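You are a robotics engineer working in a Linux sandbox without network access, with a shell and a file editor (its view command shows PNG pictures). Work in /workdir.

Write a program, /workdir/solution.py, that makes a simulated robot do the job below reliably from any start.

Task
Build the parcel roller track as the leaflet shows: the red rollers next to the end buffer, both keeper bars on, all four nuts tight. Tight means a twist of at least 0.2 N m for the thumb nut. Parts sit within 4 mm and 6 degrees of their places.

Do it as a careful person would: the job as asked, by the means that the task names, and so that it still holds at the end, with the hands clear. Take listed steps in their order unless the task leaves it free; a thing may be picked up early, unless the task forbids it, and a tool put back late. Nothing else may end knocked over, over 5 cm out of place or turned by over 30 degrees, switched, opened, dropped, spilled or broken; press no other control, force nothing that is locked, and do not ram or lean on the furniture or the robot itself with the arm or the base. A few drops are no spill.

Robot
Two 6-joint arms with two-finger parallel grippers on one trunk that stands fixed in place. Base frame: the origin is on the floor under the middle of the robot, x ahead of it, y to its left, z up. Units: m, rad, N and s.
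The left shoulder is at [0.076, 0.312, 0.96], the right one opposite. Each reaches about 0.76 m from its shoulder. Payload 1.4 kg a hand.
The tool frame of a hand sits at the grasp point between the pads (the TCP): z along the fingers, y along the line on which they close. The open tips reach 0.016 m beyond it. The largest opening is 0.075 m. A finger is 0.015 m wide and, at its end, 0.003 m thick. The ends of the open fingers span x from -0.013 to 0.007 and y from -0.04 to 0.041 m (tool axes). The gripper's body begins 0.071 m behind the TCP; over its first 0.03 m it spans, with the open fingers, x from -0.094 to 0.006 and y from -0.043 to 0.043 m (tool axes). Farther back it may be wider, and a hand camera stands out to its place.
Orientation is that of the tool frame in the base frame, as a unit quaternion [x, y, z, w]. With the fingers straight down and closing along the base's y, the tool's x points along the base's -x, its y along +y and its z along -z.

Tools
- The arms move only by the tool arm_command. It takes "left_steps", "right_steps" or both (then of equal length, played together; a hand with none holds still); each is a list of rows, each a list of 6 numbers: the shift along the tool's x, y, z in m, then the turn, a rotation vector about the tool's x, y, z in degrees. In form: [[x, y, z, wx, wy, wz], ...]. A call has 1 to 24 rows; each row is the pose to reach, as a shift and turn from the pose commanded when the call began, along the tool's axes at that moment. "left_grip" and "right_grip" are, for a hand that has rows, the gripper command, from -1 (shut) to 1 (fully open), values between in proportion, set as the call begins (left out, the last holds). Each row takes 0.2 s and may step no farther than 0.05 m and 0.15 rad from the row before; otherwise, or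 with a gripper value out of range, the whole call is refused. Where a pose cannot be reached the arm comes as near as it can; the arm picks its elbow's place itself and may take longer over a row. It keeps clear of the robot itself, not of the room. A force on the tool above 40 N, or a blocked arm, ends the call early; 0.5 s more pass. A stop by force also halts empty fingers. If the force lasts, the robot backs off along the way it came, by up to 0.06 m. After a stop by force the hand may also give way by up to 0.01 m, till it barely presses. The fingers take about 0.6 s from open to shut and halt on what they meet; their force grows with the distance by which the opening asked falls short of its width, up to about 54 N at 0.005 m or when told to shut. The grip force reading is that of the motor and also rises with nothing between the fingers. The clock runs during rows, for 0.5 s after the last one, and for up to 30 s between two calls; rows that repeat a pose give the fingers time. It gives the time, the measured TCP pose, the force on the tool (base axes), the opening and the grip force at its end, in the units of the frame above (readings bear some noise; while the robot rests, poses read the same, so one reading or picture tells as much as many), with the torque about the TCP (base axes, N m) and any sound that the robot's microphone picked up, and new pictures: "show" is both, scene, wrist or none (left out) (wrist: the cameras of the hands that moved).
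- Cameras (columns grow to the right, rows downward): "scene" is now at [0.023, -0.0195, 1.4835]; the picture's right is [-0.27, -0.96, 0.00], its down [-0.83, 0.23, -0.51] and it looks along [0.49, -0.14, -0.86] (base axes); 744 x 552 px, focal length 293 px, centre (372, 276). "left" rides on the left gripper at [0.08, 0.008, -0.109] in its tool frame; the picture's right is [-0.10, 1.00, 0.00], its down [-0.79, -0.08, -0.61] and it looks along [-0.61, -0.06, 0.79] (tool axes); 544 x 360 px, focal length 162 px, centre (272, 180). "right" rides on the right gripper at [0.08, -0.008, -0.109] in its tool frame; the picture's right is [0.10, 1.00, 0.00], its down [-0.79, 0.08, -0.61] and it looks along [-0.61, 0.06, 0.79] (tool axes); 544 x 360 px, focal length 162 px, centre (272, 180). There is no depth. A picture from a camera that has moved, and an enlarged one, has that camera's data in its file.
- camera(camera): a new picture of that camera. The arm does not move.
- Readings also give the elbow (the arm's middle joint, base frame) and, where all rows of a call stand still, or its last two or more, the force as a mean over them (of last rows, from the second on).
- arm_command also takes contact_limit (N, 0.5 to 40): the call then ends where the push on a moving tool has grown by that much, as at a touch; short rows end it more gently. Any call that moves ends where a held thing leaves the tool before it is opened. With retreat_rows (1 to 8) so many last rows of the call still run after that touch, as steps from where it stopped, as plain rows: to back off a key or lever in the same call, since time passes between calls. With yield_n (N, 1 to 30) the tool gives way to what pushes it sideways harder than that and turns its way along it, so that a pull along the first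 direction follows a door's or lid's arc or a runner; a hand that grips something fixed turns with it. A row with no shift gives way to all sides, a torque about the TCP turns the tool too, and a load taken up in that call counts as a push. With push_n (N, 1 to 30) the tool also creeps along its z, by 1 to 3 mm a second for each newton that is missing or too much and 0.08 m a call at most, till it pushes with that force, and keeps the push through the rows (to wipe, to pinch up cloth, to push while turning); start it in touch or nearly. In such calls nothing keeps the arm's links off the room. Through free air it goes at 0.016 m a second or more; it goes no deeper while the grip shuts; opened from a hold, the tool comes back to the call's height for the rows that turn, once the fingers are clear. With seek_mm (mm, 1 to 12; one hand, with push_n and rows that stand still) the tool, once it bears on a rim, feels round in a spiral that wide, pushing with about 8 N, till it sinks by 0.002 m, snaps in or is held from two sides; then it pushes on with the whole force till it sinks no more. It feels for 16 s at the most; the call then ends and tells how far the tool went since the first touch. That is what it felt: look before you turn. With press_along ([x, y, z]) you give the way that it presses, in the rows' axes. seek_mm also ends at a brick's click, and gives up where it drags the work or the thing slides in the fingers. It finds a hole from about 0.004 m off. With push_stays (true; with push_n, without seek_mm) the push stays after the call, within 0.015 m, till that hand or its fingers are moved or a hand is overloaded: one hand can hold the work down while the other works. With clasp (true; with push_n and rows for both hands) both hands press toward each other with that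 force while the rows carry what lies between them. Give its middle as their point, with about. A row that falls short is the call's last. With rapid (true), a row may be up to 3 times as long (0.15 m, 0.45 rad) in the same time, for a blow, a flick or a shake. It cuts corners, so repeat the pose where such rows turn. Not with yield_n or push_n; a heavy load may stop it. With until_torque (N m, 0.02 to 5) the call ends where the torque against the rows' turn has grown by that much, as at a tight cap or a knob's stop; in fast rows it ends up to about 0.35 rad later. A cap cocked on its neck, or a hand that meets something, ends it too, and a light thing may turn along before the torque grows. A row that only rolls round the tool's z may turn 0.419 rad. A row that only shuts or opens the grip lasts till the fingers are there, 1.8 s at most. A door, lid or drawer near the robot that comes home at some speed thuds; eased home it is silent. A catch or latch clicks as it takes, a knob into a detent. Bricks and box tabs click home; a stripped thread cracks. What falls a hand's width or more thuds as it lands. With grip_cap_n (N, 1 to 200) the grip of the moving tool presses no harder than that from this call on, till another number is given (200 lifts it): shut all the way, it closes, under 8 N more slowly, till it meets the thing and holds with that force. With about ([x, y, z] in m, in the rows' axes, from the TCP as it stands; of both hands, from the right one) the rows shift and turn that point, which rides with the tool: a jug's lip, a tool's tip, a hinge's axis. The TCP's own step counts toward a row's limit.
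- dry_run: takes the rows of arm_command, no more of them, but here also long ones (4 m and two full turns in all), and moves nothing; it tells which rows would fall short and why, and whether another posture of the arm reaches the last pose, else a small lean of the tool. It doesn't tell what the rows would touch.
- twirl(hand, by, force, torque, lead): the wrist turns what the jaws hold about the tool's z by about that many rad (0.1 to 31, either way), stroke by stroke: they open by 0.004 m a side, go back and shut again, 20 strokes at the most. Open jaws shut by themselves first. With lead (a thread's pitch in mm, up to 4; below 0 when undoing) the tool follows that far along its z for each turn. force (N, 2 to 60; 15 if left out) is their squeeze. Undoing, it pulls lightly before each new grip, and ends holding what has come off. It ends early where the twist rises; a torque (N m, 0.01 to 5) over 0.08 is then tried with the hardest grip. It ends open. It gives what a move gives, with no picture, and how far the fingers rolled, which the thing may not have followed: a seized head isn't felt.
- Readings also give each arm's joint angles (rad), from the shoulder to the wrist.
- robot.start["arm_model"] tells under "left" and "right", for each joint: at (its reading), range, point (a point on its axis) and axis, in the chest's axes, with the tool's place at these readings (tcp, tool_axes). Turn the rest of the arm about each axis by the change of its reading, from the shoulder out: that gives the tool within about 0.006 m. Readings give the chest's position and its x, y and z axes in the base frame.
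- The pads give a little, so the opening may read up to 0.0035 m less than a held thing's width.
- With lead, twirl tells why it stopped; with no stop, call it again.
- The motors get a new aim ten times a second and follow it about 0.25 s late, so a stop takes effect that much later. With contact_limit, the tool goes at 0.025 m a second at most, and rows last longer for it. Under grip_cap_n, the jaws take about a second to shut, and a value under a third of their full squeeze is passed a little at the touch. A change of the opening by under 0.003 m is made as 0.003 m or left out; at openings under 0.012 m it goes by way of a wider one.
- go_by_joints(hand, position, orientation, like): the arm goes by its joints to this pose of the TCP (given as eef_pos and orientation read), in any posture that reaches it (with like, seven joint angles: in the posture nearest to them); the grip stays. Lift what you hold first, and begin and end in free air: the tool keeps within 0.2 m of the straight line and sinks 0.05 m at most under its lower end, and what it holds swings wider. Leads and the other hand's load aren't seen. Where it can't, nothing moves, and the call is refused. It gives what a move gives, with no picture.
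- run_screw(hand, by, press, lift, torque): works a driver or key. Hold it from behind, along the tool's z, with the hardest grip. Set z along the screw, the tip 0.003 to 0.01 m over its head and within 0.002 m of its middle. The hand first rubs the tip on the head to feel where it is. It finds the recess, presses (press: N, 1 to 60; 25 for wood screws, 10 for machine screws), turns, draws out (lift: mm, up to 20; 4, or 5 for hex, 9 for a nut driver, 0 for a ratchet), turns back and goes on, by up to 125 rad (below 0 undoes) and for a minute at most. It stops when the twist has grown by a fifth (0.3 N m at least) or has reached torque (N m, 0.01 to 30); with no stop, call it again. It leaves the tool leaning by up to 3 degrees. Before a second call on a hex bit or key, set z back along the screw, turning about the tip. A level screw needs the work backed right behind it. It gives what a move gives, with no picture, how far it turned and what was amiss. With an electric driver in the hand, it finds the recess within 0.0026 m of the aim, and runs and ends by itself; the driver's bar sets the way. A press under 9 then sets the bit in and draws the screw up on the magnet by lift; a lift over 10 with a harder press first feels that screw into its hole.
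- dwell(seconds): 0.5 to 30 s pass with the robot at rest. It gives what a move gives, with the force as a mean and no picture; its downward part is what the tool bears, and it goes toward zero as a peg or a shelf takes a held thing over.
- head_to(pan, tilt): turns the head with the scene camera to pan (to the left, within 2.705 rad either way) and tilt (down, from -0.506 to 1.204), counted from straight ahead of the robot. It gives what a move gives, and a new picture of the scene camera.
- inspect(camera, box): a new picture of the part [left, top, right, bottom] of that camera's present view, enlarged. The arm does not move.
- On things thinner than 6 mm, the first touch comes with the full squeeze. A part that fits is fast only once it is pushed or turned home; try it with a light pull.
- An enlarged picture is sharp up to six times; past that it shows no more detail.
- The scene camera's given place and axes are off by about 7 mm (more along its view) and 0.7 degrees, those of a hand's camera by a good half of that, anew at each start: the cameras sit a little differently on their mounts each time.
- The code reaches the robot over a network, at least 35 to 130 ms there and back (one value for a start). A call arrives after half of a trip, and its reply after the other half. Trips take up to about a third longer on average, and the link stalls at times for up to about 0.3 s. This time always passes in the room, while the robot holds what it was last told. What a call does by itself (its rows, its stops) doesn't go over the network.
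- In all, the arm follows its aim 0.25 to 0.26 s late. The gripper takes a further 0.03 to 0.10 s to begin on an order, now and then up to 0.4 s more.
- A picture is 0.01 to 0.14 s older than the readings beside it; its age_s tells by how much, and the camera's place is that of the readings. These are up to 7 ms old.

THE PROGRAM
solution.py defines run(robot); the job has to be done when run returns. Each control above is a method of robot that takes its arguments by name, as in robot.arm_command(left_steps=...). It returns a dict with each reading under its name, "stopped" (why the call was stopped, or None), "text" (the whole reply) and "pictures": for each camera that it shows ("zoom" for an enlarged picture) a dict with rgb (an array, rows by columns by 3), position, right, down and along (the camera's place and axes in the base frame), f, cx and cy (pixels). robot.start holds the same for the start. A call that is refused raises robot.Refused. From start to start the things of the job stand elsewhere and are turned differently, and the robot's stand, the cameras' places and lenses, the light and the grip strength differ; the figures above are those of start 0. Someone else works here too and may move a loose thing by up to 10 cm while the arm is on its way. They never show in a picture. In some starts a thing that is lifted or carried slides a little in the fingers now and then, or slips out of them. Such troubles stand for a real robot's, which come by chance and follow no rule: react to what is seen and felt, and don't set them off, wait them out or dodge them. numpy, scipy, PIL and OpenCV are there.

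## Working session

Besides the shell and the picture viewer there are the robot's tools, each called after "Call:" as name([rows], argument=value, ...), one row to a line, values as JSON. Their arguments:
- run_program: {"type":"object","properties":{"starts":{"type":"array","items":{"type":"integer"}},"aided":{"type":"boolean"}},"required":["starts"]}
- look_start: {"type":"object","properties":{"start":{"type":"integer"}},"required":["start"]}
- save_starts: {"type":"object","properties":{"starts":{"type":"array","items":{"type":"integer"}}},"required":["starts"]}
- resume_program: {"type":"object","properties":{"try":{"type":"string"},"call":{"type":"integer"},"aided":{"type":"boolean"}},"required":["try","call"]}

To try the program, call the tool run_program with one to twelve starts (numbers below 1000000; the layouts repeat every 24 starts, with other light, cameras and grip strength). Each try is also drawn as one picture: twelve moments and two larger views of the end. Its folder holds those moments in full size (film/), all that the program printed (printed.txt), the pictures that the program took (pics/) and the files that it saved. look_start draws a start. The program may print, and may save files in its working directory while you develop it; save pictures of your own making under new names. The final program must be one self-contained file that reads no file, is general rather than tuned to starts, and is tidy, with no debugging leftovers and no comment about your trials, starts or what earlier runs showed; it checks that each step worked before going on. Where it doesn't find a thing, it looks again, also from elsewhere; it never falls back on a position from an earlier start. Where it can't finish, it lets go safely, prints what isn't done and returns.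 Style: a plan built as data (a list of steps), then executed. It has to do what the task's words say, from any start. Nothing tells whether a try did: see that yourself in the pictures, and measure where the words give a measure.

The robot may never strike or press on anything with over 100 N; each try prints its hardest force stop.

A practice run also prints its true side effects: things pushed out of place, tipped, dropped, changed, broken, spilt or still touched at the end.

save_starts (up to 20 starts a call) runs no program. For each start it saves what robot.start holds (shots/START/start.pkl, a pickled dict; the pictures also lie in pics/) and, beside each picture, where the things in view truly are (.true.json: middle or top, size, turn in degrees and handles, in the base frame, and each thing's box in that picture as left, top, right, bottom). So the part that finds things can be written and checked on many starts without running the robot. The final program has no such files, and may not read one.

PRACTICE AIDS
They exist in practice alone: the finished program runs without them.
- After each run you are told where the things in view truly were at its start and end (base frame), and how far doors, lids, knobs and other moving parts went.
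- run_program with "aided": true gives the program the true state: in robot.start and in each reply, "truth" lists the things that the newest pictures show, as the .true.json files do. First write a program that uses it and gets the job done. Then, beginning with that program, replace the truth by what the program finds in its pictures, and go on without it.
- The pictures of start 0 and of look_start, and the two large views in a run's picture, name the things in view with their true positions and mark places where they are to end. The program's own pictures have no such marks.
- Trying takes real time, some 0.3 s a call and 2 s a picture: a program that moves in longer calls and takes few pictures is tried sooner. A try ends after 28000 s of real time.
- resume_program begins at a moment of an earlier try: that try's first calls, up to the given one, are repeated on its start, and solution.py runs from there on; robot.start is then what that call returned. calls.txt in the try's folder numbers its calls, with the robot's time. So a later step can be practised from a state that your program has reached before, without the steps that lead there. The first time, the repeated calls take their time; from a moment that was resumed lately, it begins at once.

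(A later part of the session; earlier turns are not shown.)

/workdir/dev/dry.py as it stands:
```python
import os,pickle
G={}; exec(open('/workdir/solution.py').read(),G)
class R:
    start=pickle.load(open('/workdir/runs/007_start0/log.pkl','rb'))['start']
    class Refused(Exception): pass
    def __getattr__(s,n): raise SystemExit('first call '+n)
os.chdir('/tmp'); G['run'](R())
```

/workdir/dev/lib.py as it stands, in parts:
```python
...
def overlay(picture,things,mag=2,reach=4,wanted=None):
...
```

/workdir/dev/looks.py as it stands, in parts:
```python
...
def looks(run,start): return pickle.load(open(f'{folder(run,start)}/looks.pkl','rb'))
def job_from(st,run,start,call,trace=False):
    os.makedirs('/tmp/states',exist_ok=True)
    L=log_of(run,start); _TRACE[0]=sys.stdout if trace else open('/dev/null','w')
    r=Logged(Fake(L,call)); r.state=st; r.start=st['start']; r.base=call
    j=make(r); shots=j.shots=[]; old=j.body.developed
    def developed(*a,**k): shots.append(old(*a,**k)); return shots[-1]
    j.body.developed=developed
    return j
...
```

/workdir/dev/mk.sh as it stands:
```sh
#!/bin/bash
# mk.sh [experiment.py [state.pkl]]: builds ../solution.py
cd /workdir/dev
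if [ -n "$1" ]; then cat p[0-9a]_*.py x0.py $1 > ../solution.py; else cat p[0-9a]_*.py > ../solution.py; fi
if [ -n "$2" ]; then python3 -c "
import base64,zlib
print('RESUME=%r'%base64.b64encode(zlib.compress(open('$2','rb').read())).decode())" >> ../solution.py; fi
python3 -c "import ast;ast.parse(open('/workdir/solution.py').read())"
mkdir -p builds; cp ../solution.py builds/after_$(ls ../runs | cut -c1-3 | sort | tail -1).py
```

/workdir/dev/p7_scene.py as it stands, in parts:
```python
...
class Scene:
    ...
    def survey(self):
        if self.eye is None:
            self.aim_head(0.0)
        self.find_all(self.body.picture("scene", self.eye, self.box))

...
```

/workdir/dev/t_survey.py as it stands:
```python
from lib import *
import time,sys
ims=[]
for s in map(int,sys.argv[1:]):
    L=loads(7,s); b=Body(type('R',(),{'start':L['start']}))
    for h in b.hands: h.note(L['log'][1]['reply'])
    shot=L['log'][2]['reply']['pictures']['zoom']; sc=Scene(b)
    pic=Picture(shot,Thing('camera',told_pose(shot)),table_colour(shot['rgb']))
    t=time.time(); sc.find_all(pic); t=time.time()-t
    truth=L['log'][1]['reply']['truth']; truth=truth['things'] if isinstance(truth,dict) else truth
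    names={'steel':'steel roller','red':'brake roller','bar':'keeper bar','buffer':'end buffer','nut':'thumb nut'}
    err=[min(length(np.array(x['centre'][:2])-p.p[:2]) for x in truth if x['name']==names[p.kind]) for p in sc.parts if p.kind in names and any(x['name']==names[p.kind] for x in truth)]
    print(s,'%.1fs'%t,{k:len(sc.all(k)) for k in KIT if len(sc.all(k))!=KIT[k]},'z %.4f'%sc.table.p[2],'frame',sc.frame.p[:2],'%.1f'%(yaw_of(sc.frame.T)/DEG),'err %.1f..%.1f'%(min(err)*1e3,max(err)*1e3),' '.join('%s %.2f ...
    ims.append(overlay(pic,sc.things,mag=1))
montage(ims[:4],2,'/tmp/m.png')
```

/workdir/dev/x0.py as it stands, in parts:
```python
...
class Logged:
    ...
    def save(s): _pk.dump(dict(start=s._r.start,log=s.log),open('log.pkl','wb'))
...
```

View /tmp/m.png

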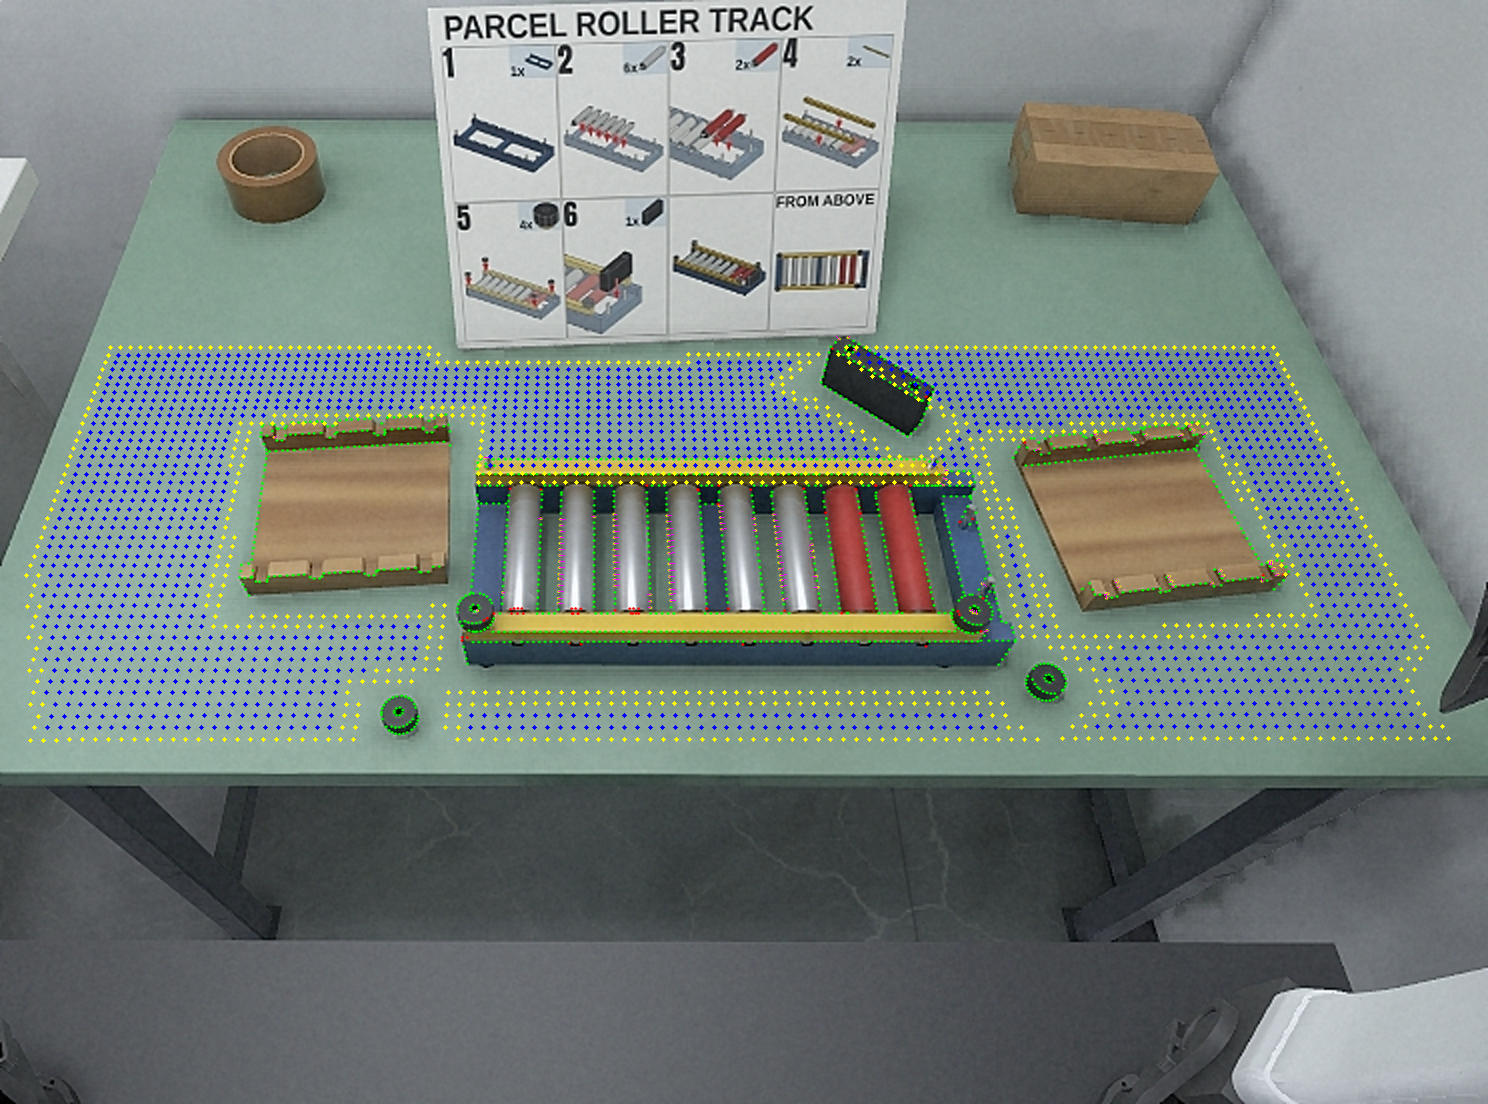

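```bash
cd /workdir/dev; export OMP_NUM_THREADS=1 OPENBLAS_NUM_THREADS=1; sed -i "s/pic=Picture(shot,Thing('camera',told_pose(shot)),table_colour(shot\['rgb'\]))/sc.eye=Thing('camera',told_pose(shot)); pic=Picture(shot,sc.eye,table_colour(shot['rgb']))/" t_survey.py; python3 t_survey.py 0 1 2 3 4 5 6 7 8 9 10 11; cat > t_q.py <<'E'
from looks import *
for o in looks(23,5):
    if o['kind']!='survey' or o['call']!=734: continue
    j=job_from(o['before'],23,5,o['call']); s=j.scene; old=s.tried
    def tried(p,kind,local,load,old=old):
        r=old(p,kind,local,load)
        if kind in('rack',): print('   ',kind,r[1][0].p,'%.2f'%r[0],r[1][0].seen,r[1][0].sought,[q.kind for q in r[1]])
        return r
    s.tried=tried; s.survey()
    Image.fromarray(overlay(j.shots[-1],s.things,mag=1.5,wanted=s.things)).save('/tmp/m.png')
E
python3 t_q.py
```

```text
0 1.7s {} z 0.7393 frame [ 0.5438 -0.1145] -89.9 err 7.5..11.2 
1 2.0s {} z 0.7395 frame [ 0.5332 -0.044 ] -90.1 err 17.6..19.7 
2 2.6s {} z 0.7402 frame [ 0.5232 -0.0522] -90.2 err 14.8..16.1 
3 1.9s {} z 0.7398 frame [ 0.5472 -0.1084] -90.2 err 10.9..14.5 
4 2.1s {} z 0.7394 frame [ 0.5424 -0.1333] -90.1 err 21.5..25.0 
5 3.9s {} z 0.7398 frame [ 0.5345 -0.1042] -89.6 err 5.9..9.0 
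6 1.7s {} z 0.7392 frame [ 0.5441 -0.0574] -89.5 err 6.7..13.2 
7 1.8s {} z 0.7393 frame [ 0.5434 -0.1167] -89.9 err 8.3..10.9 
8 2.9s {} z 0.7399 frame [ 0.525  -0.1695] -90.1 err 10.9..14.6 
9 1.8s {} z 0.7393 frame [ 0.544  -0.1967] -90.2 err 17.1..19.4 
10 1.8s {} z 0.7395 frame [0.5386 0.0032] -89.9 err 14.5..17.5 
11 2.0s {} z 0.7401 frame [ 0.5899 -0.051 ] -90.6 err 10.0..15.7 
    rack [0.534  0.2593 0.7398] 0.41 59 138 ['rack']
    rack [0.5347 0.2595 0.7398] 0.97 202 203 ['rack']
    rack [ 0.5283 -0.4206  0.7398] 0.03 8 181 ['rack']
    rack [ 0.5162 -0.4173  0.7398] 0.22 65 155 ['rack', 'steel']
    rack [ 0.5133 -0.4454  0.7398] 0.02 8 192 ['rack']
    rack [ 0.5141 -0.4518  0.7398] 0.28 90 180 ['rack', 'steel']
    rack [ 0.5194 -0.3848  0.7398] 0.14 27 136 ['rack']
    rack [ 0.5177 -0.3888  0.7398] 0.27 68 175 ['rack']
    rack [0.777  0.0377 0.7398] 0.00 2 98 ['rack', 'steel', 'steel', 'steel', 'steel']
    rack [0.7779 0.0372 0.7398] 0.00 0 101 ['rack', 'steel', 'steel', 'steel']
    rack [ 0.7542 -0.0069  0.7398] 0.00 5 96 ['rack', 'steel', 'steel', 'steel', 'steel']
    rack [ 0.7547 -0.0093  0.7398] 0.00 0 85 ['rack', 'steel', 'steel', 'steel', 'steel']
    rack [0.7978 0.0799 0.7398] 0.00 0 96 ['rack', 'steel', 'steel', 'steel', 'steel']
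    rack [0.8002 0.0824 0.7398] 0.00 0 90 ['rack', 'steel', 'steel', 'steel']
    rack [0.7489 0.0578 0.7398] 0.00 4 94 ['rack', 'steel', 'steel', 'steel', 'steel']
    rack [0.7439 0.0537 0.7398] 0.00 0 89 ['rack', 'steel', 'steel', 'steel', 'steel']
    rack [0.7229 0.0088 0.7398] 0.00 9 112 ['rack', 'steel', 'steel', 'steel']
    rack [0.7206 0.0085 0.7398] 0.00 1 102 ['rack', 'steel', 'steel', 'steel']
    rack [0.7657 0.0949 0.7398] 0.01 8 93 ['rack', 'steel', 'steel', 'steel', 'steel']
    rack [0.7662 0.0959 0.7398] 0.00 3 88 ['rack', 'steel', 'steel', 'steel', 'steel']
    rack [0.8095 0.0229 0.7398] 0.00 4 93 ['rack', 'steel', 'steel', 'steel', 'steel']
    rack [0.8096 0.0206 0.7398] 0.00 5 83 ['rack', 'steel', 'steel', 'steel', 'steel']
    rack [ 0.7879 -0.0199  0.7398] 0.00 3 94 ['rack', 'steel', 'steel', 'steel', 'steel']
    rack [ 0.7848 -0.0243  0.7398] 0.00 0 77 ['rack', 'steel', 'steel', 'steel', 'steel']
    rack [0.8301 0.0656 0.7398] 0.00 0 100 ['rack', 'steel', 'steel', 'steel', 'steel']
    rack [0.8331 0.0667 0.7398] 0.01 4 96 ['rack', 'steel', 'steel', 'steel']
    rack [0.5347 0.2595 0.7398] 0.97 202 203 ['rack']
    rack [ 0.5141 -0.452   0.7398] 0.29 91 179 ['rack', 'steel']
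    rack [ 0.5283 -0.4206  0.7398] 0.03 8 181 ['rack']
    rack [ 0.5162 -0.4173  0.7398] 0.22 65 155 ['rack', 'steel']
    rack [ 0.5133 -0.4454  0.7398] 0.02 8 192 ['rack']
    rack [ 0.5141 -0.4518  0.7398] 0.28 90 180 ['rack', 'steel']
    rack [ 0.5194 -0.3848  0.7398] 0.14 27 136 ['rack']
    rack [ 0.5177 -0.3888  0.7398] 0.27 68 175 ['rack']
    rack [0.777  0.0377 0.7398] 0.00 2 98 ['rack', 'steel', 'steel', 'steel', 'steel']
    rack [0.7779 0.0372 0.7398] 0.00 0 101 ['rack', 'steel', 'steel', 'steel']
    rack [ 0.7542 -0.0069  0.7398] 0.00 5 96 ['rack', 'steel', 'steel', 'steel', 'steel']
    rack [ 0.7547 -0.0093  0.7398] 0.00 0 85 ['rack', 'steel', 'steel', 'steel', 'steel']
    rack [0.7978 0.0799 0.7398] 0.00 0 96 ['rack', 'steel', 'steel', 'steel', 'steel']
    rack [0.8002 0.0824 0.7398] 0.00 0 90 ['rack', 'steel', 'steel', 'steel']
    rack [0.7489 0.0578 0.7398] 0.00 4 94 ['rack', 'steel', 'steel', 'steel', 'steel']
    rack [0.7439 0.0537 0.7398] 0.00 0 89 ['rack', 'steel', 'steel', 'steel', 'steel']
    rack [0.7229 0.0088 0.7398] 0.00 9 112 ['rack', 'steel', 'steel', 'steel']
    rack [0.7206 0.0085 0.7398] 0.00 1 102 ['rack', 'steel', 'steel', 'steel']
    rack [0.7657 0.0949 0.7398] 0.01 8 93 ['rack', 'steel', 'steel', 'steel', 'steel']
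    rack [0.7662 0.0959 0.7398] 0.00 3 88 ['rack', 'steel', 'steel', 'steel', 'steel']
    rack [0.8095 0.0229 0.7398] 0.00 4 93 ['rack', 'steel', 'steel', 'steel', 'steel']
    rack [0.8096 0.0206 0.7398] 0.00 5 83 ['rack', 'steel', 'steel', 'steel', 'steel']
    rack [ 0.7879 -0.0199  0.7398] 0.00 3 94 ['rack', 'steel', 'steel', 'steel', 'steel']
    rack [ 0.7848 -0.0243  0.7398] 0.00 0 77 ['rack', 'steel', 'steel', 'steel', 'steel']
    rack [0.8301 0.0656 0.7398] 0.00 0 100 ['rack', 'steel', 'steel', 'steel', 'steel']
    rack [0.8331 0.0667 0.7398] 0.01 4 96 ['rack', 'steel', 'steel', 'steel']
    rack [0.5347 0.2595 0.7398] 0.90 201 202 ['rack']
    rack [ 0.5141 -0.452   0.7398] 0.29 91 179 ['rack', 'steel']
```

View /tmp/m.png

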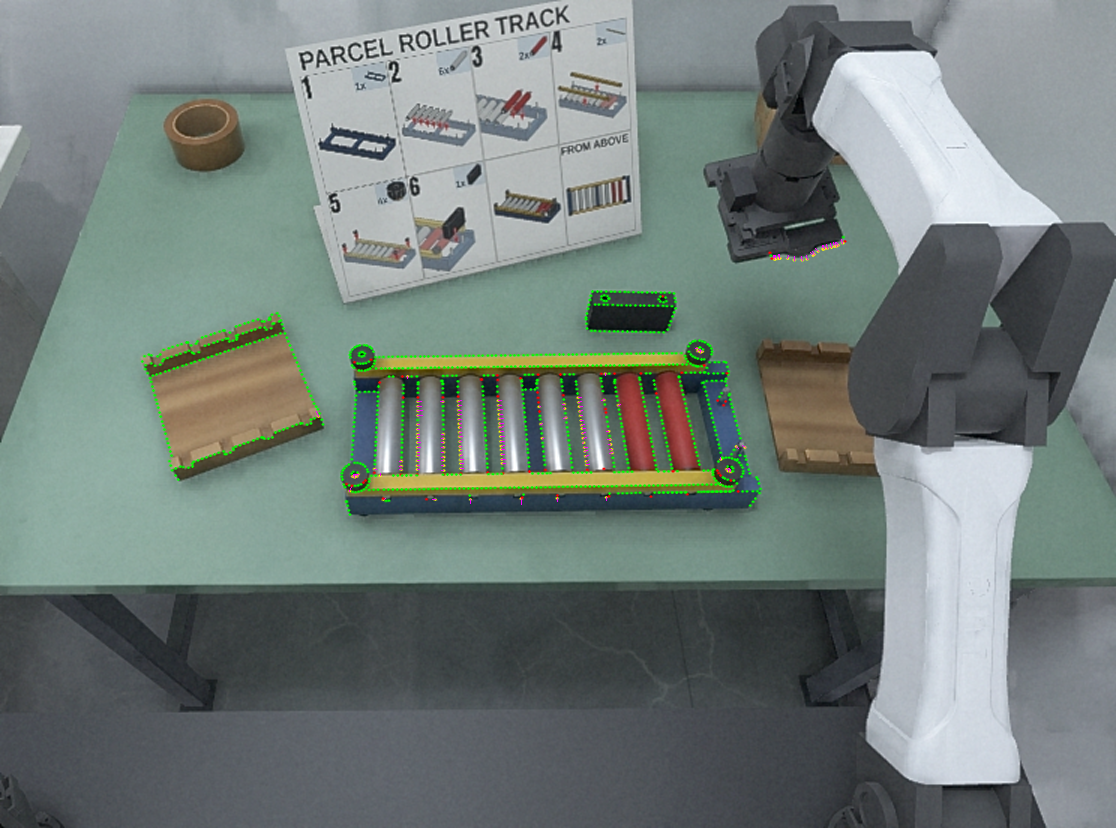

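```bash
cd /workdir/dev; ./mk.sh e0.py; python3 dry.py; mkdir -p old/v2; cp p*.py old/v2/
```

```text
first call arm_command
```

Call:
run_program(starts=[24,25,26,27,28,29,30,31,32,33,34,35])

```text
start 24: the program ran to its end; ended at 1196 s after 699 calls; force stops 0; side effects: none; picture: runs/024_start24/film.png
truly, at the start (base frame, m): steel roller middle [0.572, 0.327, 0.765], turned -100.0 degrees; steel roller middle [0.564, 0.283, 0.765], turned -100.0 degrees; steel roller middle [0.549, 0.194, 0.765], turned -100.0 degrees; steel roller middle [0.611, -0.401, 0.765], turned -77.0 degrees; steel roller middle [0.632, -0.489, 0.765], turned -77.0 degrees; steel roller middle [0.642, -0.533, 0.765], turned -77.0 degrees; brake roller middle [0.556, 0.239, 0.765], turned -100.0 degrees; brake roller middle [0.622, -0.445, 0.765], turned -77.0 degrees; keeper bar middle [0.353, -0.084, 0.748], turned -93.0 degrees; keeper bar middle [0.412, -0.099, 0.748], turned -94.0 degrees; end buffer middle [0.677, -0.297, 0.765], turned -171.0 degrees; thumb nut middle [0.389, 0.169, 0.749], turned -17.0 degrees; thumb nut middle [0.402, 0.253, 0.749], turned -78.0 degrees; thumb nut middle [0.447, -0.409, 0.749], turned -70.0 degrees; thumb nut middle [0.382, -0.408, 0.749], turned -25.0 degrees; pen tray middle [0.02, 0.686, 0.854], turned -44.0 degrees
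truly, at the end (base frame, m): steel roller middle [0.48, -0.03, 0.78], turned -90.0 degrees; steel roller middle [0.479, 0.015, 0.78], turned -90.0 degrees; steel roller middle [0.48, 0.06, 0.78], turned -90.0 degrees; steel roller middle [0.479, -0.165, 0.78], turned -90.0 degrees; steel roller middle [0.479, -0.075, 0.78], turned -90.0 degrees; steel roller middle [0.479, -0.12, 0.78], turned -90.0 degrees; brake roller middle [0.479, -0.21, 0.78], turned -90.0 degrees; brake roller middle [0.479, -0.255, 0.78], turned -90.0 degrees; keeper bar middle [0.553, -0.097, 0.793], turned -90.0 degrees; keeper bar middle [0.402, -0.097, 0.793], turned -90.0 degrees; end buffer middle [0.477, -0.312, 0.795], turned 90.0 degrees; thumb nut middle [0.554, 0.089, 0.81], turned 13.0 degrees; thumb nut middle [0.404, 0.09, 0.81], turned -44.0 degrees; thumb nut middle [0.552, -0.285, 0.81], turned 3.0 degrees; thumb nut middle [0.402, -0.284, 0.81], turned 50.0 degrees; pen tray middle [0.02, 0.686, 0.854], turned -44.0 degrees
The track is built.

start 25: the program ran to its end; ended at 1199 s after 673 calls; force stops 0; side effects: none; picture: runs/024_start25/film.png
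truly, at the start (base frame, m): steel roller middle [0.593, 0.346, 0.765], turned -117.0 degrees; steel roller middle [0.573, 0.306, 0.765], turned -117.0 degrees; steel roller middle [0.531, 0.227, 0.765], turned -117.0 degrees; steel roller middle [0.548, -0.374, 0.765], turned -107.0 degrees; steel roller middle [0.523, -0.461, 0.765], turned -107.0 degrees; steel roller middle [0.51, -0.504, 0.765], turned -107.0 degrees; brake roller middle [0.552, 0.267, 0.765], turned -117.0 degrees; brake roller middle [0.536, -0.418, 0.765], turned -107.0 degrees; keeper bar middle [0.354, -0.056, 0.748], turned -94.0 degrees; keeper bar middle [0.413, -0.003, 0.748], turned -93.0 degrees; end buffer middle [0.688, -0.217, 0.765], turned 158.0 degrees; thumb nut middle [0.346, 0.2, 0.749], turned 107.0 degrees; thumb nut middle [0.401, 0.269, 0.749], turned 10.0 degrees; thumb nut middle [0.367, -0.292, 0.749], turned -52.0 degrees; thumb nut middle [0.365, -0.364, 0.749], turned -110.0 degrees; roller rest middle [0.529, -0.438, 0.754], turned -107.0 degrees
truly, at the end (base frame, m): steel roller middle [0.49, 0.108, 0.78], turned -90.0 degrees; steel roller middle [0.49, 0.063, 0.78], turned -90.0 degrees; steel roller middle [0.49, 0.018, 0.78], turned -91.0 degrees; steel roller middle [0.489, -0.117, 0.78], turned -90.0 degrees; steel roller middle [0.49, -0.026, 0.78], turned -90.0 degrees; steel roller middle [0.489, -0.072, 0.78], turned -90.0 degrees; brake roller middle [0.489, -0.206, 0.78], turned -90.0 degrees; brake roller middle [0.489, -0.161, 0.78], turned -90.0 degrees; keeper bar middle [0.564, -0.049, 0.793], turned -90.0 degrees; keeper bar middle [0.412, -0.049, 0.793], turned -90.0 degrees; end buffer middle [0.487, -0.264, 0.795], turned 90.0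 degrees; thumb nut middle [0.414, 0.138, 0.81], turned 157.0 degrees; thumb nut middle [0.564, 0.138, 0.81], turned 30.0 degrees; thumb nut middle [0.412, -0.236, 0.81], turned 30.0 degrees; thumb nut middle [0.562, -0.236, 0.81], turned -45.0 degrees; roller rest middle [0.525, -0.437, 0.754], turned -106.0 degrees
The track is built.

start 26: the program ran to its end; ended at 1226 s after 681 calls; force stops 0; side effects: none; picture: runs/024_start26/film.png
truly, at the start (base frame, m): steel roller middle [0.58, 0.366, 0.765], turned -120.0 degrees; steel roller middle [0.558, 0.327, 0.765], turned -120.0 degrees; steel roller middle [0.513, 0.249, 0.765], turned -120.0 degrees; steel roller middle [0.467, -0.366, 0.765], turned -60.0 degrees; steel roller middle [0.512, -0.444, 0.765], turned -60.0 degrees; steel roller middle [0.534, -0.483, 0.765], turned -60.0 degrees; brake roller middle [0.535, 0.288, 0.765], turned -120.0 degrees; brake roller middle [0.49, -0.405, 0.765], turned -60.0 degrees; keeper bar middle [0.367, -0.047, 0.748], turned -89.0 degrees; keeper bar middle [0.417, -0.056, 0.748], turned -91.0 degrees; end buffer middle [0.674, -0.075, 0.765], turned -170.0 degrees; thumb nut middle [0.363, 0.191, 0.749], turned 156.0 degrees; thumb nut middle [0.362, 0.27, 0.749], turned 88.0 degrees; thumb nut middle [0.348, -0.295, 0.749], turned 71.0 degrees; thumb nut middle [0.35, -0.393, 0.749], turned -159.0 degrees; roller rest middle [0.5, -0.424, 0.754], turned -60.0 degrees
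truly, at the end (base frame, m): steel roller middle [0.473, 0.11, 0.78], turned -90.0 degrees; steel roller middle [0.473, 0.065, 0.78], turned -90.0 degrees; steel roller middle [0.473, 0.02, 0.78], turned -90.0 degrees; steel roller middle [0.474, -0.069, 0.78], turned -90.0 degrees; steel roller middle [0.473, -0.024, 0.78], turned -90.0 degrees; steel roller middle [0.473, -0.115, 0.78], turned -90.0 degrees; brake roller middle [0.474, -0.204, 0.78], turned -90.0 degrees; brake roller middle [0.473, -0.159, 0.78], turned -90.0 degrees; keeper bar middle [0.548, -0.047, 0.793], turned -90.0 degrees; keeper bar middle [0.397, -0.048, 0.793], turned -90.0 degrees; end buffer middle [0.473, -0.262, 0.795], turned -89.0 degrees; thumb nut middle [0.547, 0.14, 0.81], turned 178.0 degrees; thumb nut middle [0.397, 0.14, 0.81], turned 115.0 degrees; thumb nut middle [0.398, -0.234, 0.81], turned 147.0 degrees; thumb nut middle [0.548, -0.234, 0.81], turned -92.0 degrees; roller rest middle [0.496, -0.422, 0.754], turned -60.0 degrees
The track is built.

start 27: the program ran to its end; ended at 324 s after 238 calls; force stops 0; side effects: none; picture: runs/024_start27/film.png
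truly, at the start (base frame, m): steel roller middle [0.555, 0.28, 0.765], turned -86.0 degrees; steel roller middle [0.558, 0.235, 0.765], turned -86.0 degrees; steel roller middle [0.564, 0.145, 0.765], turned -86.0 degrees; steel roller middle [0.541, -0.417, 0.765], turned -84.0 degrees; steel roller middle [0.551, -0.506, 0.765], turned -84.0 degrees; steel roller middle [0.556, -0.551, 0.765], turned -84.0 degrees; brake roller middle [0.561, 0.19, 0.765], turned -86.0 degrees; brake roller middle [0.546, -0.461, 0.765], turned -84.0 degrees; keeper bar middle [0.355, -0.109, 0.748], turned -92.0 degrees; keeper bar middle [0.411, -0.085, 0.748], turned -87.0 degrees; end buffer middle [0.684, -0.266, 0.765], turned -42.0 degrees; thumb nut middle [0.353, 0.148, 0.749], turned -34.0 degrees; thumb nut middle [0.411, 0.238, 0.749], turned -30.0 degrees; thumb nut middle [0.383, -0.358, 0.749], turned -167.0 degrees; thumb nut middle [0.338, -0.452, 0.749], turned -140.0 degrees; roller rest middle [0.548, -0.483, 0.754], turned -84.0 degrees
truly, at the end (base frame, m): steel roller middle [0.476, 0.059, 0.78], turned -90.0 degrees; steel roller middle [0.476, 0.014, 0.78], turned -90.0 degrees; steel roller middle [0.476, -0.03, 0.78], turned -90.0 degrees; steel roller middle [0.476, -0.165, 0.78], turned -90.0 degrees; steel roller middle [0.477, -0.12, 0.78], turned -89.0 degrees; steel roller middle [0.476, -0.075, 0.78], turned -90.0 degrees; brake roller middle [0.476, -0.21, 0.78], turned -90.0 degrees; brake roller middle [0.477, -0.255, 0.78], turned -89.0 degrees; keeper bar middle [0.355, -0.109, 0.748], turned -92.0 degrees; keeper bar middle [0.399, -0.098, 0.793], turned -90.0 degrees; end buffer middle [0.684, -0.266, 0.765], turned -42.0 degrees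; thumb nut middle [0.353, 0.148, 0.749], turned -34.0 degrees; thumb nut middle [0.411, 0.238, 0.749], turned -30.0 degrees; thumb nut middle [0.398, -0.393, 0.754], turned -97.0 degrees; thumb nut middle [0.338, -0.452, 0.749], turned -140.0 degrees; roller rest middle [0.545, -0.482, 0.754], turned -83.0 degrees
clear the table before the frame: the nut is not where it was (5 of 63 edge points)
far keeper bar: the hands do not reach a keeper bar or its place
far keeper bar: the hands do not reach a keeper bar or its place
far keeper bar: the hands do not reach a keeper bar or its place
far keeper bar: the hands do not reach a keeper bar or its place
far keeper bar: the hands do not reach a keeper bar or its place
Not done: far keeper bar; thumb nut 1 on and tight; thumb nut 2 on and tight; thumb nut 3 on and tight; thumb nut 4 on and tight; end buffer; check the track

start 28: the program ran to its end; ended at 1393 s after 756 calls; force stops 0; side effects: none; picture: runs/024_start28/film.png
truly, at the start (base frame, m): steel roller middle [0.643, 0.319, 0.765], turned -93.0 degrees; steel roller middle [0.641, 0.274, 0.765], turned -93.0 degrees; steel roller middle [0.637, 0.184, 0.765], turned -93.0 degrees; steel roller middle [0.538, -0.397, 0.765], turned -96.0 degrees; steel roller middle [0.529, -0.486, 0.765], turned -96.0 degrees; steel roller middle [0.524, -0.531, 0.765], turned -96.0 degrees; brake roller middle [0.639, 0.229, 0.765], turned -93.0 degrees; brake roller middle [0.533, -0.442, 0.765], turned -96.0 degrees; keeper bar middle [0.367, -0.095, 0.748], turned -88.0 degrees; keeper bar middle [0.42, -0.109, 0.748], turned -90.0 degrees; end buffer middle [0.654, -0.372, 0.765], turned -175.0 degrees; thumb nut middle [0.446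, 0.14, 0.749], turned 135.0 degrees; thumb nut middle [0.438, 0.247, 0.749], turned -96.0 degrees; thumb nut middle [0.376, -0.339, 0.749], turned -1.0 degrees; thumb nut middle [0.395, -0.449, 0.749], turned -5.0 degrees; roller rest middle [0.531, -0.463, 0.754], turned -96.0 degrees
truly, at the end (base frame, m): steel roller middle [0.474, -0.032, 0.78], turned -90.0 degrees; steel roller middle [0.474, 0.014, 0.78], turned -90.0 degrees; steel roller middle [0.473, 0.058, 0.78], turned -90.0 degrees; steel roller middle [0.475, -0.166, 0.78], turned -90.0 degrees; steel roller middle [0.475, -0.076, 0.78], turned -90.0 degrees; steel roller middle [0.475, -0.121, 0.78], turned -90.0 degrees; brake roller middle [0.475, -0.211, 0.78], turned -90.0 degrees; brake roller middle [0.475, -0.256, 0.78], turned -90.0 degrees; keeper bar middle [0.549, -0.098, 0.793], turned -90.0 degrees; keeper bar middle [0.398, -0.098, 0.793], turned -90.0 degrees; end buffer middle [0.473, -0.313, 0.795], turned 90.0 degrees; thumb nut middle [0.548, 0.088, 0.81], turned -172.0 degrees; thumb nut middle [0.398, 0.088, 0.81], turned -50.0 degrees; thumb nut middle [0.398, -0.286, 0.81], turned 86.0 degrees; thumb nut middle [0.548, -0.286, 0.81], turned 69.0 degrees; roller rest middle [0.528, -0.463, 0.754], turned -95.0 degrees
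far keeper bar: the bar sticks on its pins
far keeper bar: the bar sticks on its pins
The track is built.

start 29: the program ran to its end; ended at 1240 s after 685 calls; force stops 0; side effects: none; picture: runs/024_start29/film.png
truly, at the start (base frame, m): steel roller middle [0.515, 0.314, 0.765], turned -66.0 degrees; steel roller middle [0.533, 0.273, 0.765], turned -66.0 degrees; steel roller middle [0.569, 0.191, 0.765], turned -66.0 degrees; steel roller middle [0.523, -0.393, 0.765], turned -95.0 degrees; steel roller middle [0.515, -0.483, 0.765], turned -95.0 degrees; steel roller middle [0.511, -0.528, 0.765], turned -95.0 degrees; brake roller middle [0.551, 0.232, 0.765], turned -66.0 degrees; brake roller middle [0.519, -0.438, 0.765], turned -95.0 degrees; keeper bar middle [0.343, -0.112, 0.748], turned -92.0 degrees; keeper bar middle [0.401, -0.102, 0.748], turned -89.0 degrees; end buffer middle [0.648, -0.228, 0.765], turned -2.0 degrees; thumb nut middle [0.353, 0.12, 0.749], turned 102.0 degrees; thumb nut middle [0.354, 0.187, 0.749], turned -147.0 degrees; thumb nut middle [0.364, -0.354, 0.749], turned 54.0 degrees; thumb nut middle [0.356, -0.407, 0.749], turned 1.0 degrees; roller rest middle [0.542, 0.252, 0.754], turned -66.0 degrees
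truly, at the end (base frame, m): steel roller middle [0.472, 0.059, 0.78], turned -90.0 degrees; steel roller middle [0.473, -0.031, 0.78], turned -90.0 degrees; steel roller middle [0.473, 0.014, 0.78], turned -90.0 degrees; steel roller middle [0.473, -0.166, 0.78], turned -90.0 degrees; steel roller middle [0.473, -0.076, 0.78], turned -90.0 degrees; steel roller middle [0.474, -0.121, 0.78], turned -90.0 degrees; brake roller middle [0.474, -0.255, 0.78], turned 90.0 degrees; brake roller middle [0.474, -0.211, 0.78], turned -90.0 degrees; keeper bar middle [0.548, -0.098, 0.793], turned -90.0 degrees; keeper bar middle [0.396, -0.099, 0.793], turned -90.0 degrees; end buffer middle [0.474, -0.313, 0.795], turned 90.0 degrees; thumb nut middle [0.546, 0.089, 0.81], turned 132.0 degrees; thumb nut middle [0.396, 0.088, 0.81], turned -109.0 degrees; thumb nut middle [0.548, -0.285, 0.81], turned 106.0 degrees; thumb nut middle [0.398, -0.286, 0.81], turned 69.0 degrees; pen tray middle [0.02, 0.686, 0.854], turned -44.0 degrees
clear the table before the frame: the nut is not where it was (9 of 56 edge points)
The track is built.

start 30: the program ran to its end; ended at 1225 s after 677 calls; force stops 0; side effects: none; picture: runs/024_start30/film.png
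truly, at the start (base frame, m): steel roller middle [0.6, 0.372, 0.765], turned -109.0 degrees; steel roller middle [0.585, 0.33, 0.765], turned -109.0 degrees; steel roller middle [0.556, 0.245, 0.765], turned -109.0 degrees; steel roller middle [0.572, -0.344, 0.765], turned -88.0 degrees; steel roller middle [0.575, -0.433, 0.765], turned -88.0 degrees; steel roller middle [0.577, -0.478, 0.765], turned -88.0 degrees; brake roller middle [0.571, 0.287, 0.765], turned -109.0 degrees; brake roller middle [0.573, -0.389, 0.765], turned -88.0 degrees; keeper bar middle [0.356, -0.062, 0.748], turned -95.0 degrees; keeper bar middle [0.412, -0.058, 0.748], turned -88.0 degrees; end buffer middle [0.703, -0.146, 0.765], turned -6.0 degrees; thumb nut middle [0.442, 0.208, 0.749], turned -86.0 degrees; thumb nut middle [0.37, 0.277, 0.749], turned -139.0 degrees; thumb nut middle [0.424, -0.315, 0.749], turned 51.0 degrees; thumb nut middle [0.339, -0.298, 0.749], turned -133.0 degrees; roller rest middle [0.574, -0.41, 0.754], turned -88.0 degrees
truly, at the end (base frame, m): steel roller middle [0.483, 0.11, 0.78], turned -90.0 degrees; steel roller middle [0.483, 0.065, 0.78], turned -90.0 degrees; steel roller middle [0.483, 0.019, 0.78], turned -90.0 degrees; steel roller middle [0.484, -0.115, 0.78], turned -90.0 degrees; steel roller middle [0.483, -0.07, 0.78], turned -90.0 degrees; steel roller middle [0.483, -0.025, 0.78], turned -90.0 degrees; brake roller middle [0.484, -0.205, 0.78], turned -90.0 degrees; brake roller middle [0.484, -0.16, 0.78], turned -90.0 degrees; keeper bar middle [0.557, -0.047, 0.793], turned -90.0 degrees; keeper bar middle [0.407, -0.047, 0.793], turned -90.0 degrees; end buffer middle [0.483, -0.262, 0.795], turned 90.0 degrees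; thumb nut middle [0.557, 0.14, 0.81], turned -50.0 degrees; thumb nut middle [0.407, 0.139, 0.81], turned -102.0 degrees; thumb nut middle [0.558, -0.234, 0.81], turned 114.0 degrees; thumb nut middle [0.408, -0.235, 0.81], turned -72.0 degrees; roller rest middle [0.57, -0.41, 0.754], turned -87.0 degrees
The track is built.

start 31: the program ran to its end; ended at 1293 s after 701 calls; force stops 0; side effects: none; picture: runs/024_start31/film.png
truly, at the start (base frame, m): steel roller middle [0.608, 0.296, 0.765], turned -123.0 degrees; steel roller middle [0.583, 0.259, 0.765], turned -123.0 degrees; steel roller middle [0.534, 0.183, 0.765], turned -123.0 degrees; steel roller middle [0.581, -0.426, 0.765], turned -111.0 degrees; steel roller middle [0.549, -0.511, 0.765], turned -111.0 degrees; steel roller middle [0.533, -0.553, 0.765], turned -111.0 degrees; brake roller middle [0.559, 0.221, 0.765], turned -123.0 degrees; brake roller middle [0.565, -0.469, 0.765], turned -111.0 degrees; keeper bar middle [0.354, -0.064, 0.748], turned -91.0 degrees; keeper bar middle [0.405, -0.089, 0.748], turned -91.0 degrees; end buffer middle [0.714, -0.31, 0.765], turned 175.0 degrees; thumb nut middle [0.413, 0.148, 0.749], turned -28.0 degrees; thumb nut middle [0.4, 0.208, 0.749], turned 19.0 degrees; thumb nut middle [0.413, -0.336, 0.749], turned -46.0 degrees; thumb nut middle [0.356, -0.404, 0.749], turned 15.0 degrees; roller rest middle [0.557, -0.489, 0.754], turned -111.0 degrees
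truly, at the end (base frame, m): steel roller middle [0.489, 0.06, 0.78], turned -90.0 degrees; steel roller middle [0.49, 0.015, 0.78], turned -90.0 degrees; steel roller middle [0.49, -0.03, 0.78], turned -90.0 degrees; steel roller middle [0.49, -0.164, 0.78], turned -90.0 degrees; steel roller middle [0.49, -0.074, 0.78], turned -90.0 degrees; steel roller middle [0.491, -0.119, 0.78], turned -89.0 degrees; brake roller middle [0.492, -0.254, 0.78], turned -90.0 degrees; brake roller middle [0.492, -0.209, 0.78], turned -90.0 degrees; keeper bar middle [0.565, -0.097, 0.793], turned -90.0 degrees; keeper bar middle [0.414, -0.097, 0.793], turned -90.0 degrees; end buffer middle [0.491, -0.312, 0.795], turned -90.0 degrees; thumb nut middle [0.563, 0.091, 0.81], turned 14.0 degrees; thumb nut middle [0.413, 0.089, 0.81], turned 61.0 degrees; thumb nut middle [0.416, -0.285, 0.81], turned 20.0 degrees; thumb nut middle [0.566, -0.283, 0.81], turned 32.0 degrees; roller rest middle [0.554, -0.488, 0.754], turned -110.0 degrees
thumb nut 2 on and tight: the nut is not where it was (3 of 62 edge points)
The track is built.

start 32: the program ran to its end; ended at 1298 s after 695 calls; force stops 0; side effects: none; picture: runs/024_start32/film.png
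truly, at the start (base frame, m): steel roller middle [0.519, 0.231, 0.765], turned -81.0 degrees; steel roller middle [0.526, 0.187, 0.765], turned -81.0 degrees; steel roller middle [0.54, 0.098, 0.765], turned -81.0 degrees; steel roller middle [0.557, -0.435, 0.765], turned -95.0 degrees; steel roller middle [0.549, -0.524, 0.765], turned -95.0 degrees; steel roller middle [0.545, -0.569, 0.765], turned -95.0 degrees; brake roller middle [0.533, 0.142, 0.765], turned -81.0 degrees; brake roller middle [0.553, -0.48, 0.765], turned -95.0 degrees; keeper bar middle [0.346, -0.087, 0.748], turned -90.0 degrees; keeper bar middle [0.39, -0.172, 0.748], turned -93.0 degrees; end buffer middle [0.659, -0.325, 0.765], turned 14.0 degrees; thumb nut middle [0.401, 0.102, 0.749], turned 115.0 degrees; thumb nut middle [0.362, 0.19, 0.749], turned -5.0 degrees; thumb nut middle [0.371, -0.417, 0.749], turned 22.0 degrees; thumb nut middle [0.376, -0.519, 0.749], turned 37.0 degrees; pen tray middle [0.02, 0.636, 0.854], turned -44.0 degrees
truly, at the end (base frame, m): steel roller middle [0.46, 0.009, 0.78], turned -89.0 degrees; steel roller middle [0.461, -0.036, 0.78], turned -89.0 degrees; steel roller middle [0.461, -0.081, 0.78], turned -89.0 degrees; steel roller middle [0.462, -0.215, 0.78], turned -89.0 degrees; steel roller middle [0.462, -0.125, 0.78], turned -89.0 degrees; steel roller middle [0.463, -0.17, 0.78], turned -89.0 degrees; brake roller middle [0.464, -0.26, 0.78], turned 91.0 degrees; brake roller middle [0.464, -0.306, 0.78], turned -89.0 degrees; keeper bar middle [0.536, -0.148, 0.793], turned -89.0 degrees; keeper bar middle [0.385, -0.148, 0.793], turned -89.0 degrees; end buffer middle [0.464, -0.363, 0.795], turned -89.0 degrees; thumb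 nut middle [0.533, 0.04, 0.81], turned 127.0 degrees; thumb nut middle [0.383, 0.038, 0.81], turned 32.0 degrees; thumb nut middle [0.388, -0.336, 0.81], turned 84.0 degrees; thumb nut middle [0.538, -0.334, 0.81], turned 103.0 degrees; pen tray middle [0.02, 0.636, 0.854], turned -44.0 degrees
far keeper bar: the bar sticks on its pins
The track is built.

start 33: the program ran to its end; ended at 1163 s after 652 calls; force stops 0; side effects: none; picture: runs/024_start33/film.png
truly, at the start (base frame, m): steel roller middle [0.559, 0.232, 0.765], turned -64.0 degrees; steel roller middle [0.579, 0.191, 0.765], turned -64.0 degrees; steel roller middle [0.618, 0.11, 0.765], turned -64.0 degrees; steel roller middle [0.557, -0.475, 0.765], turned -82.0 degrees; steel roller middle [0.571, -0.564, 0.765], turned -82.0 degrees; steel roller middle [0.577, -0.608, 0.765], turned -82.0 degrees; brake roller middle [0.598, 0.151, 0.765], turned -64.0 degrees; brake roller middle [0.564, -0.519, 0.765], turned -82.0 degrees; keeper bar middle [0.351, -0.214, 0.748], turned -87.0 degrees; keeper bar middle [0.407, -0.196, 0.748], turned -92.0 degrees; end buffer middle [0.683, -0.304, 0.765], turned 177.0 degrees; thumb nut middle [0.443, 0.057, 0.749], turned 124.0 degrees; thumb nut middle [0.353, 0.118, 0.749], turned 38.0 degrees; thumb nut middle [0.413, -0.436, 0.749], turned -163.0 degrees; thumb nut middle [0.421, -0.553, 0.749], turned -8.0 degrees; track frame middle [0.535, -0.212, 0.777], turned -90.0 degrees
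truly, at the end (base frame, m): steel roller middle [0.443, -0.086, 0.78], turned -89.0 degrees; steel roller middle [0.444, -0.131, 0.78], turned -89.0 degrees; steel roller middle [0.443, -0.041, 0.78], turned -89.0 degrees; steel roller middle [0.446, -0.267, 0.78], turned -89.0 degrees; steel roller middle [0.445, -0.176, 0.78], turned -89.0 degrees; steel roller middle [0.445, -0.221, 0.78], turned -89.0 degrees; brake roller middle [0.447, -0.311, 0.78], turned -90.0 degrees; brake roller middle [0.448, -0.356, 0.78], turned -89.0 degrees; keeper bar middle [0.52, -0.198, 0.793], turned -89.0 degrees; keeper bar middle [0.369, -0.2, 0.793], turned -89.0 degrees; end buffer middle [0.683, -0.304, 0.765], turned 177.0 degrees; thumb nut middle [0.517, -0.011, 0.81], turned -160.0 degrees; thumb nut middle [0.448, 0.115, 0.749], turned -73.0 degrees; thumb nut middle [0.367, -0.013, 0.81], turned -55.0 degrees; thumb nut middle [0.372, -0.387, 0.81], turned 49.0 degrees; pen tray middle [0.02, 0.586, 0.854], turned -44.0 degrees
clear the table before the frame: the nut is not where it was (2 of 61 edge points)
clear the table before the frame: the nut is not where it was (5 of 58 edge points)
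thumb nut 3 on and tight: the nut is not where it was (6 of 63 edge points)
thumb nut 4 on and tight: the right hand reaches no nut
thumb nut 4 on and tight: the right hand reaches no nut
thumb nut 4 on and tight: the right hand reaches no nut
thumb nut 4 on and tight: the right hand reaches no nut
thumb nut 4 on and tight: the right hand reaches no nut
Not done: thumb nut 4 on and tight; end buffer; check the track

start 34: the program ran to its end; ended at 1240 s after 710 calls; force stops 0; side effects: none; picture: runs/024_start34/film.png
truly, at the start (base frame, m): steel roller middle [0.542, 0.386, 0.765], turned -94.0 degrees; steel roller middle [0.538, 0.342, 0.765], turned -94.0 degrees; steel roller middle [0.532, 0.252, 0.765], turned -94.0 degrees; steel roller middle [0.624, -0.323, 0.765], turned -104.0 degrees; steel roller middle [0.602, -0.41, 0.765], turned -104.0 degrees; steel roller middle [0.591, -0.454, 0.765], turned -104.0 degrees; brake roller middle [0.535, 0.297, 0.765], turned -94.0 degrees; brake roller middle [0.613, -0.367, 0.765], turned -104.0 degrees; keeper bar middle [0.357, 0.029, 0.748], turned -91.0 degrees; keeper bar middle [0.416, -0.013, 0.748], turned -88.0 degrees; end buffer middle [0.692, -0.178, 0.765], turned -146.0 degrees; thumb nut middle [0.343, 0.269, 0.749], turned -44.0 degrees; thumb nut middle [0.415, 0.307, 0.749], turned 15.0 degrees; thumb nut middle [0.369, -0.265, 0.749], turned -112.0 degrees; thumb nut middle [0.433, -0.259, 0.749], turned 9.0 degrees; track frame middle [0.535, -0.012, 0.777], turned -90.0 degrees
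truly, at the end (base frame, m): steel roller middle [0.488, 0.071, 0.78], turned -90.0 degrees; steel roller middle [0.488, 0.115, 0.78], turned -90.0 degrees; steel roller middle [0.488, 0.16, 0.78], turned -90.0 degrees; steel roller middle [0.49, -0.064, 0.78], turned -89.0 degrees; steel roller middle [0.489, 0.026, 0.78], turned -89.0 degrees; steel roller middle [0.49, -0.019, 0.78], turned -89.0 degrees; brake roller middle [0.491, -0.154, 0.78], turned -89.0 degrees; brake roller middle [0.49, -0.109, 0.78], turned -90.0 degrees; keeper bar middle [0.564, 0.003, 0.793], turned -89.0 degrees; keeper bar middle [0.413, 0.002, 0.793], turned -89.0 degrees; end buffer middle [0.491, -0.212, 0.795], turned -89.0 degrees; thumb nut middle [0.412, 0.189, 0.81], turned -10.0 degrees; thumb nut middle [0.562, 0.191, 0.81], turned 63.0 degrees; thumb nut middle [0.415, -0.185, 0.81], turned -34.0 degrees; thumb nut middle [0.565, -0.183, 0.81], turned 82.0 degrees; roller rest middle [0.534, 0.319, 0.754], turned -94.0 degrees
clear the table before the frame: the nut is not where it was (3 of 54 edge points)
The track is built.

start 35: the program ran to its end; ended at 1339 s after 777 calls; force stops 0; side effects: none; picture: runs/024_start35/film.png
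truly, at the start (base frame, m): steel roller middle [0.626, 0.383, 0.765], turned -119.0 degrees; steel roller middle [0.605, 0.344, 0.765], turned -119.0 degrees; steel roller middle [0.561, 0.265, 0.765], turned -119.0 degrees; steel roller middle [0.562, -0.368, 0.765], turned -105.0 degrees; steel roller middle [0.539, -0.455, 0.765], turned -105.0 degrees; steel roller middle [0.527, -0.498, 0.765], turned -105.0 degrees; brake roller middle [0.583, 0.304, 0.765], turned -119.0 degrees; brake roller middle [0.55, -0.411, 0.765], turned -105.0 degrees; keeper bar middle [0.393, -0.043, 0.748], turned -90.0 degrees; keeper bar middle [0.462, -0.044, 0.748], turned -87.0 degrees; end buffer middle [0.745, -0.22, 0.765], turned -162.0 degrees; thumb nut middle [0.439, 0.237, 0.749], turned -13.0 degrees; thumb nut middle [0.388, 0.259, 0.749], turned 73.0 degrees; thumb nut middle [0.423, -0.281, 0.749], turned -46.0 degrees; thumb nut middle [0.36, -0.29, 0.749], turned -167.0 degrees; pen tray middle [0.07, 0.736, 0.854], turned -44.0 degrees
truly, at the end (base frame, m): steel roller middle [0.498, 0.11, 0.78], turned -90.0 degrees; steel roller middle [0.498, 0.066, 0.78], turned -90.0 degrees; steel roller middle [0.498, 0.021, 0.78], turned -90.0 degrees; steel roller middle [0.498, -0.114, 0.78], turned -90.0 degrees; steel roller middle [0.498, -0.024, 0.78], turned -90.0 degrees; steel roller middle [0.498, -0.069, 0.78], turned -90.0 degrees; brake roller middle [0.498, -0.204, 0.78], turned -90.0 degrees; brake roller middle [0.498, -0.159, 0.78], turned -90.0 degrees; keeper bar middle [0.572, -0.047, 0.793], turned -90.0 degrees; keeper bar middle [0.421, -0.046, 0.793], turned -90.0 degrees; end buffer middle [0.496, -0.262, 0.795], turned 90.0 degrees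; thumb nut middle [0.572, 0.14, 0.81], turned 23.0 degrees; thumb nut middle [0.422, 0.141, 0.81], turned 121.0 degrees; thumb nut middle [0.571, -0.234, 0.81], turned 13.0 degrees; thumb nut middle [0.421, -0.233, 0.81], turned -93.0 degrees; roller rest middle [0.539, -0.431, 0.754], turned -105.0 degrees
clear the table before the frame: the nut is not where it was (9 of 57 edge points)
The track is built.
```

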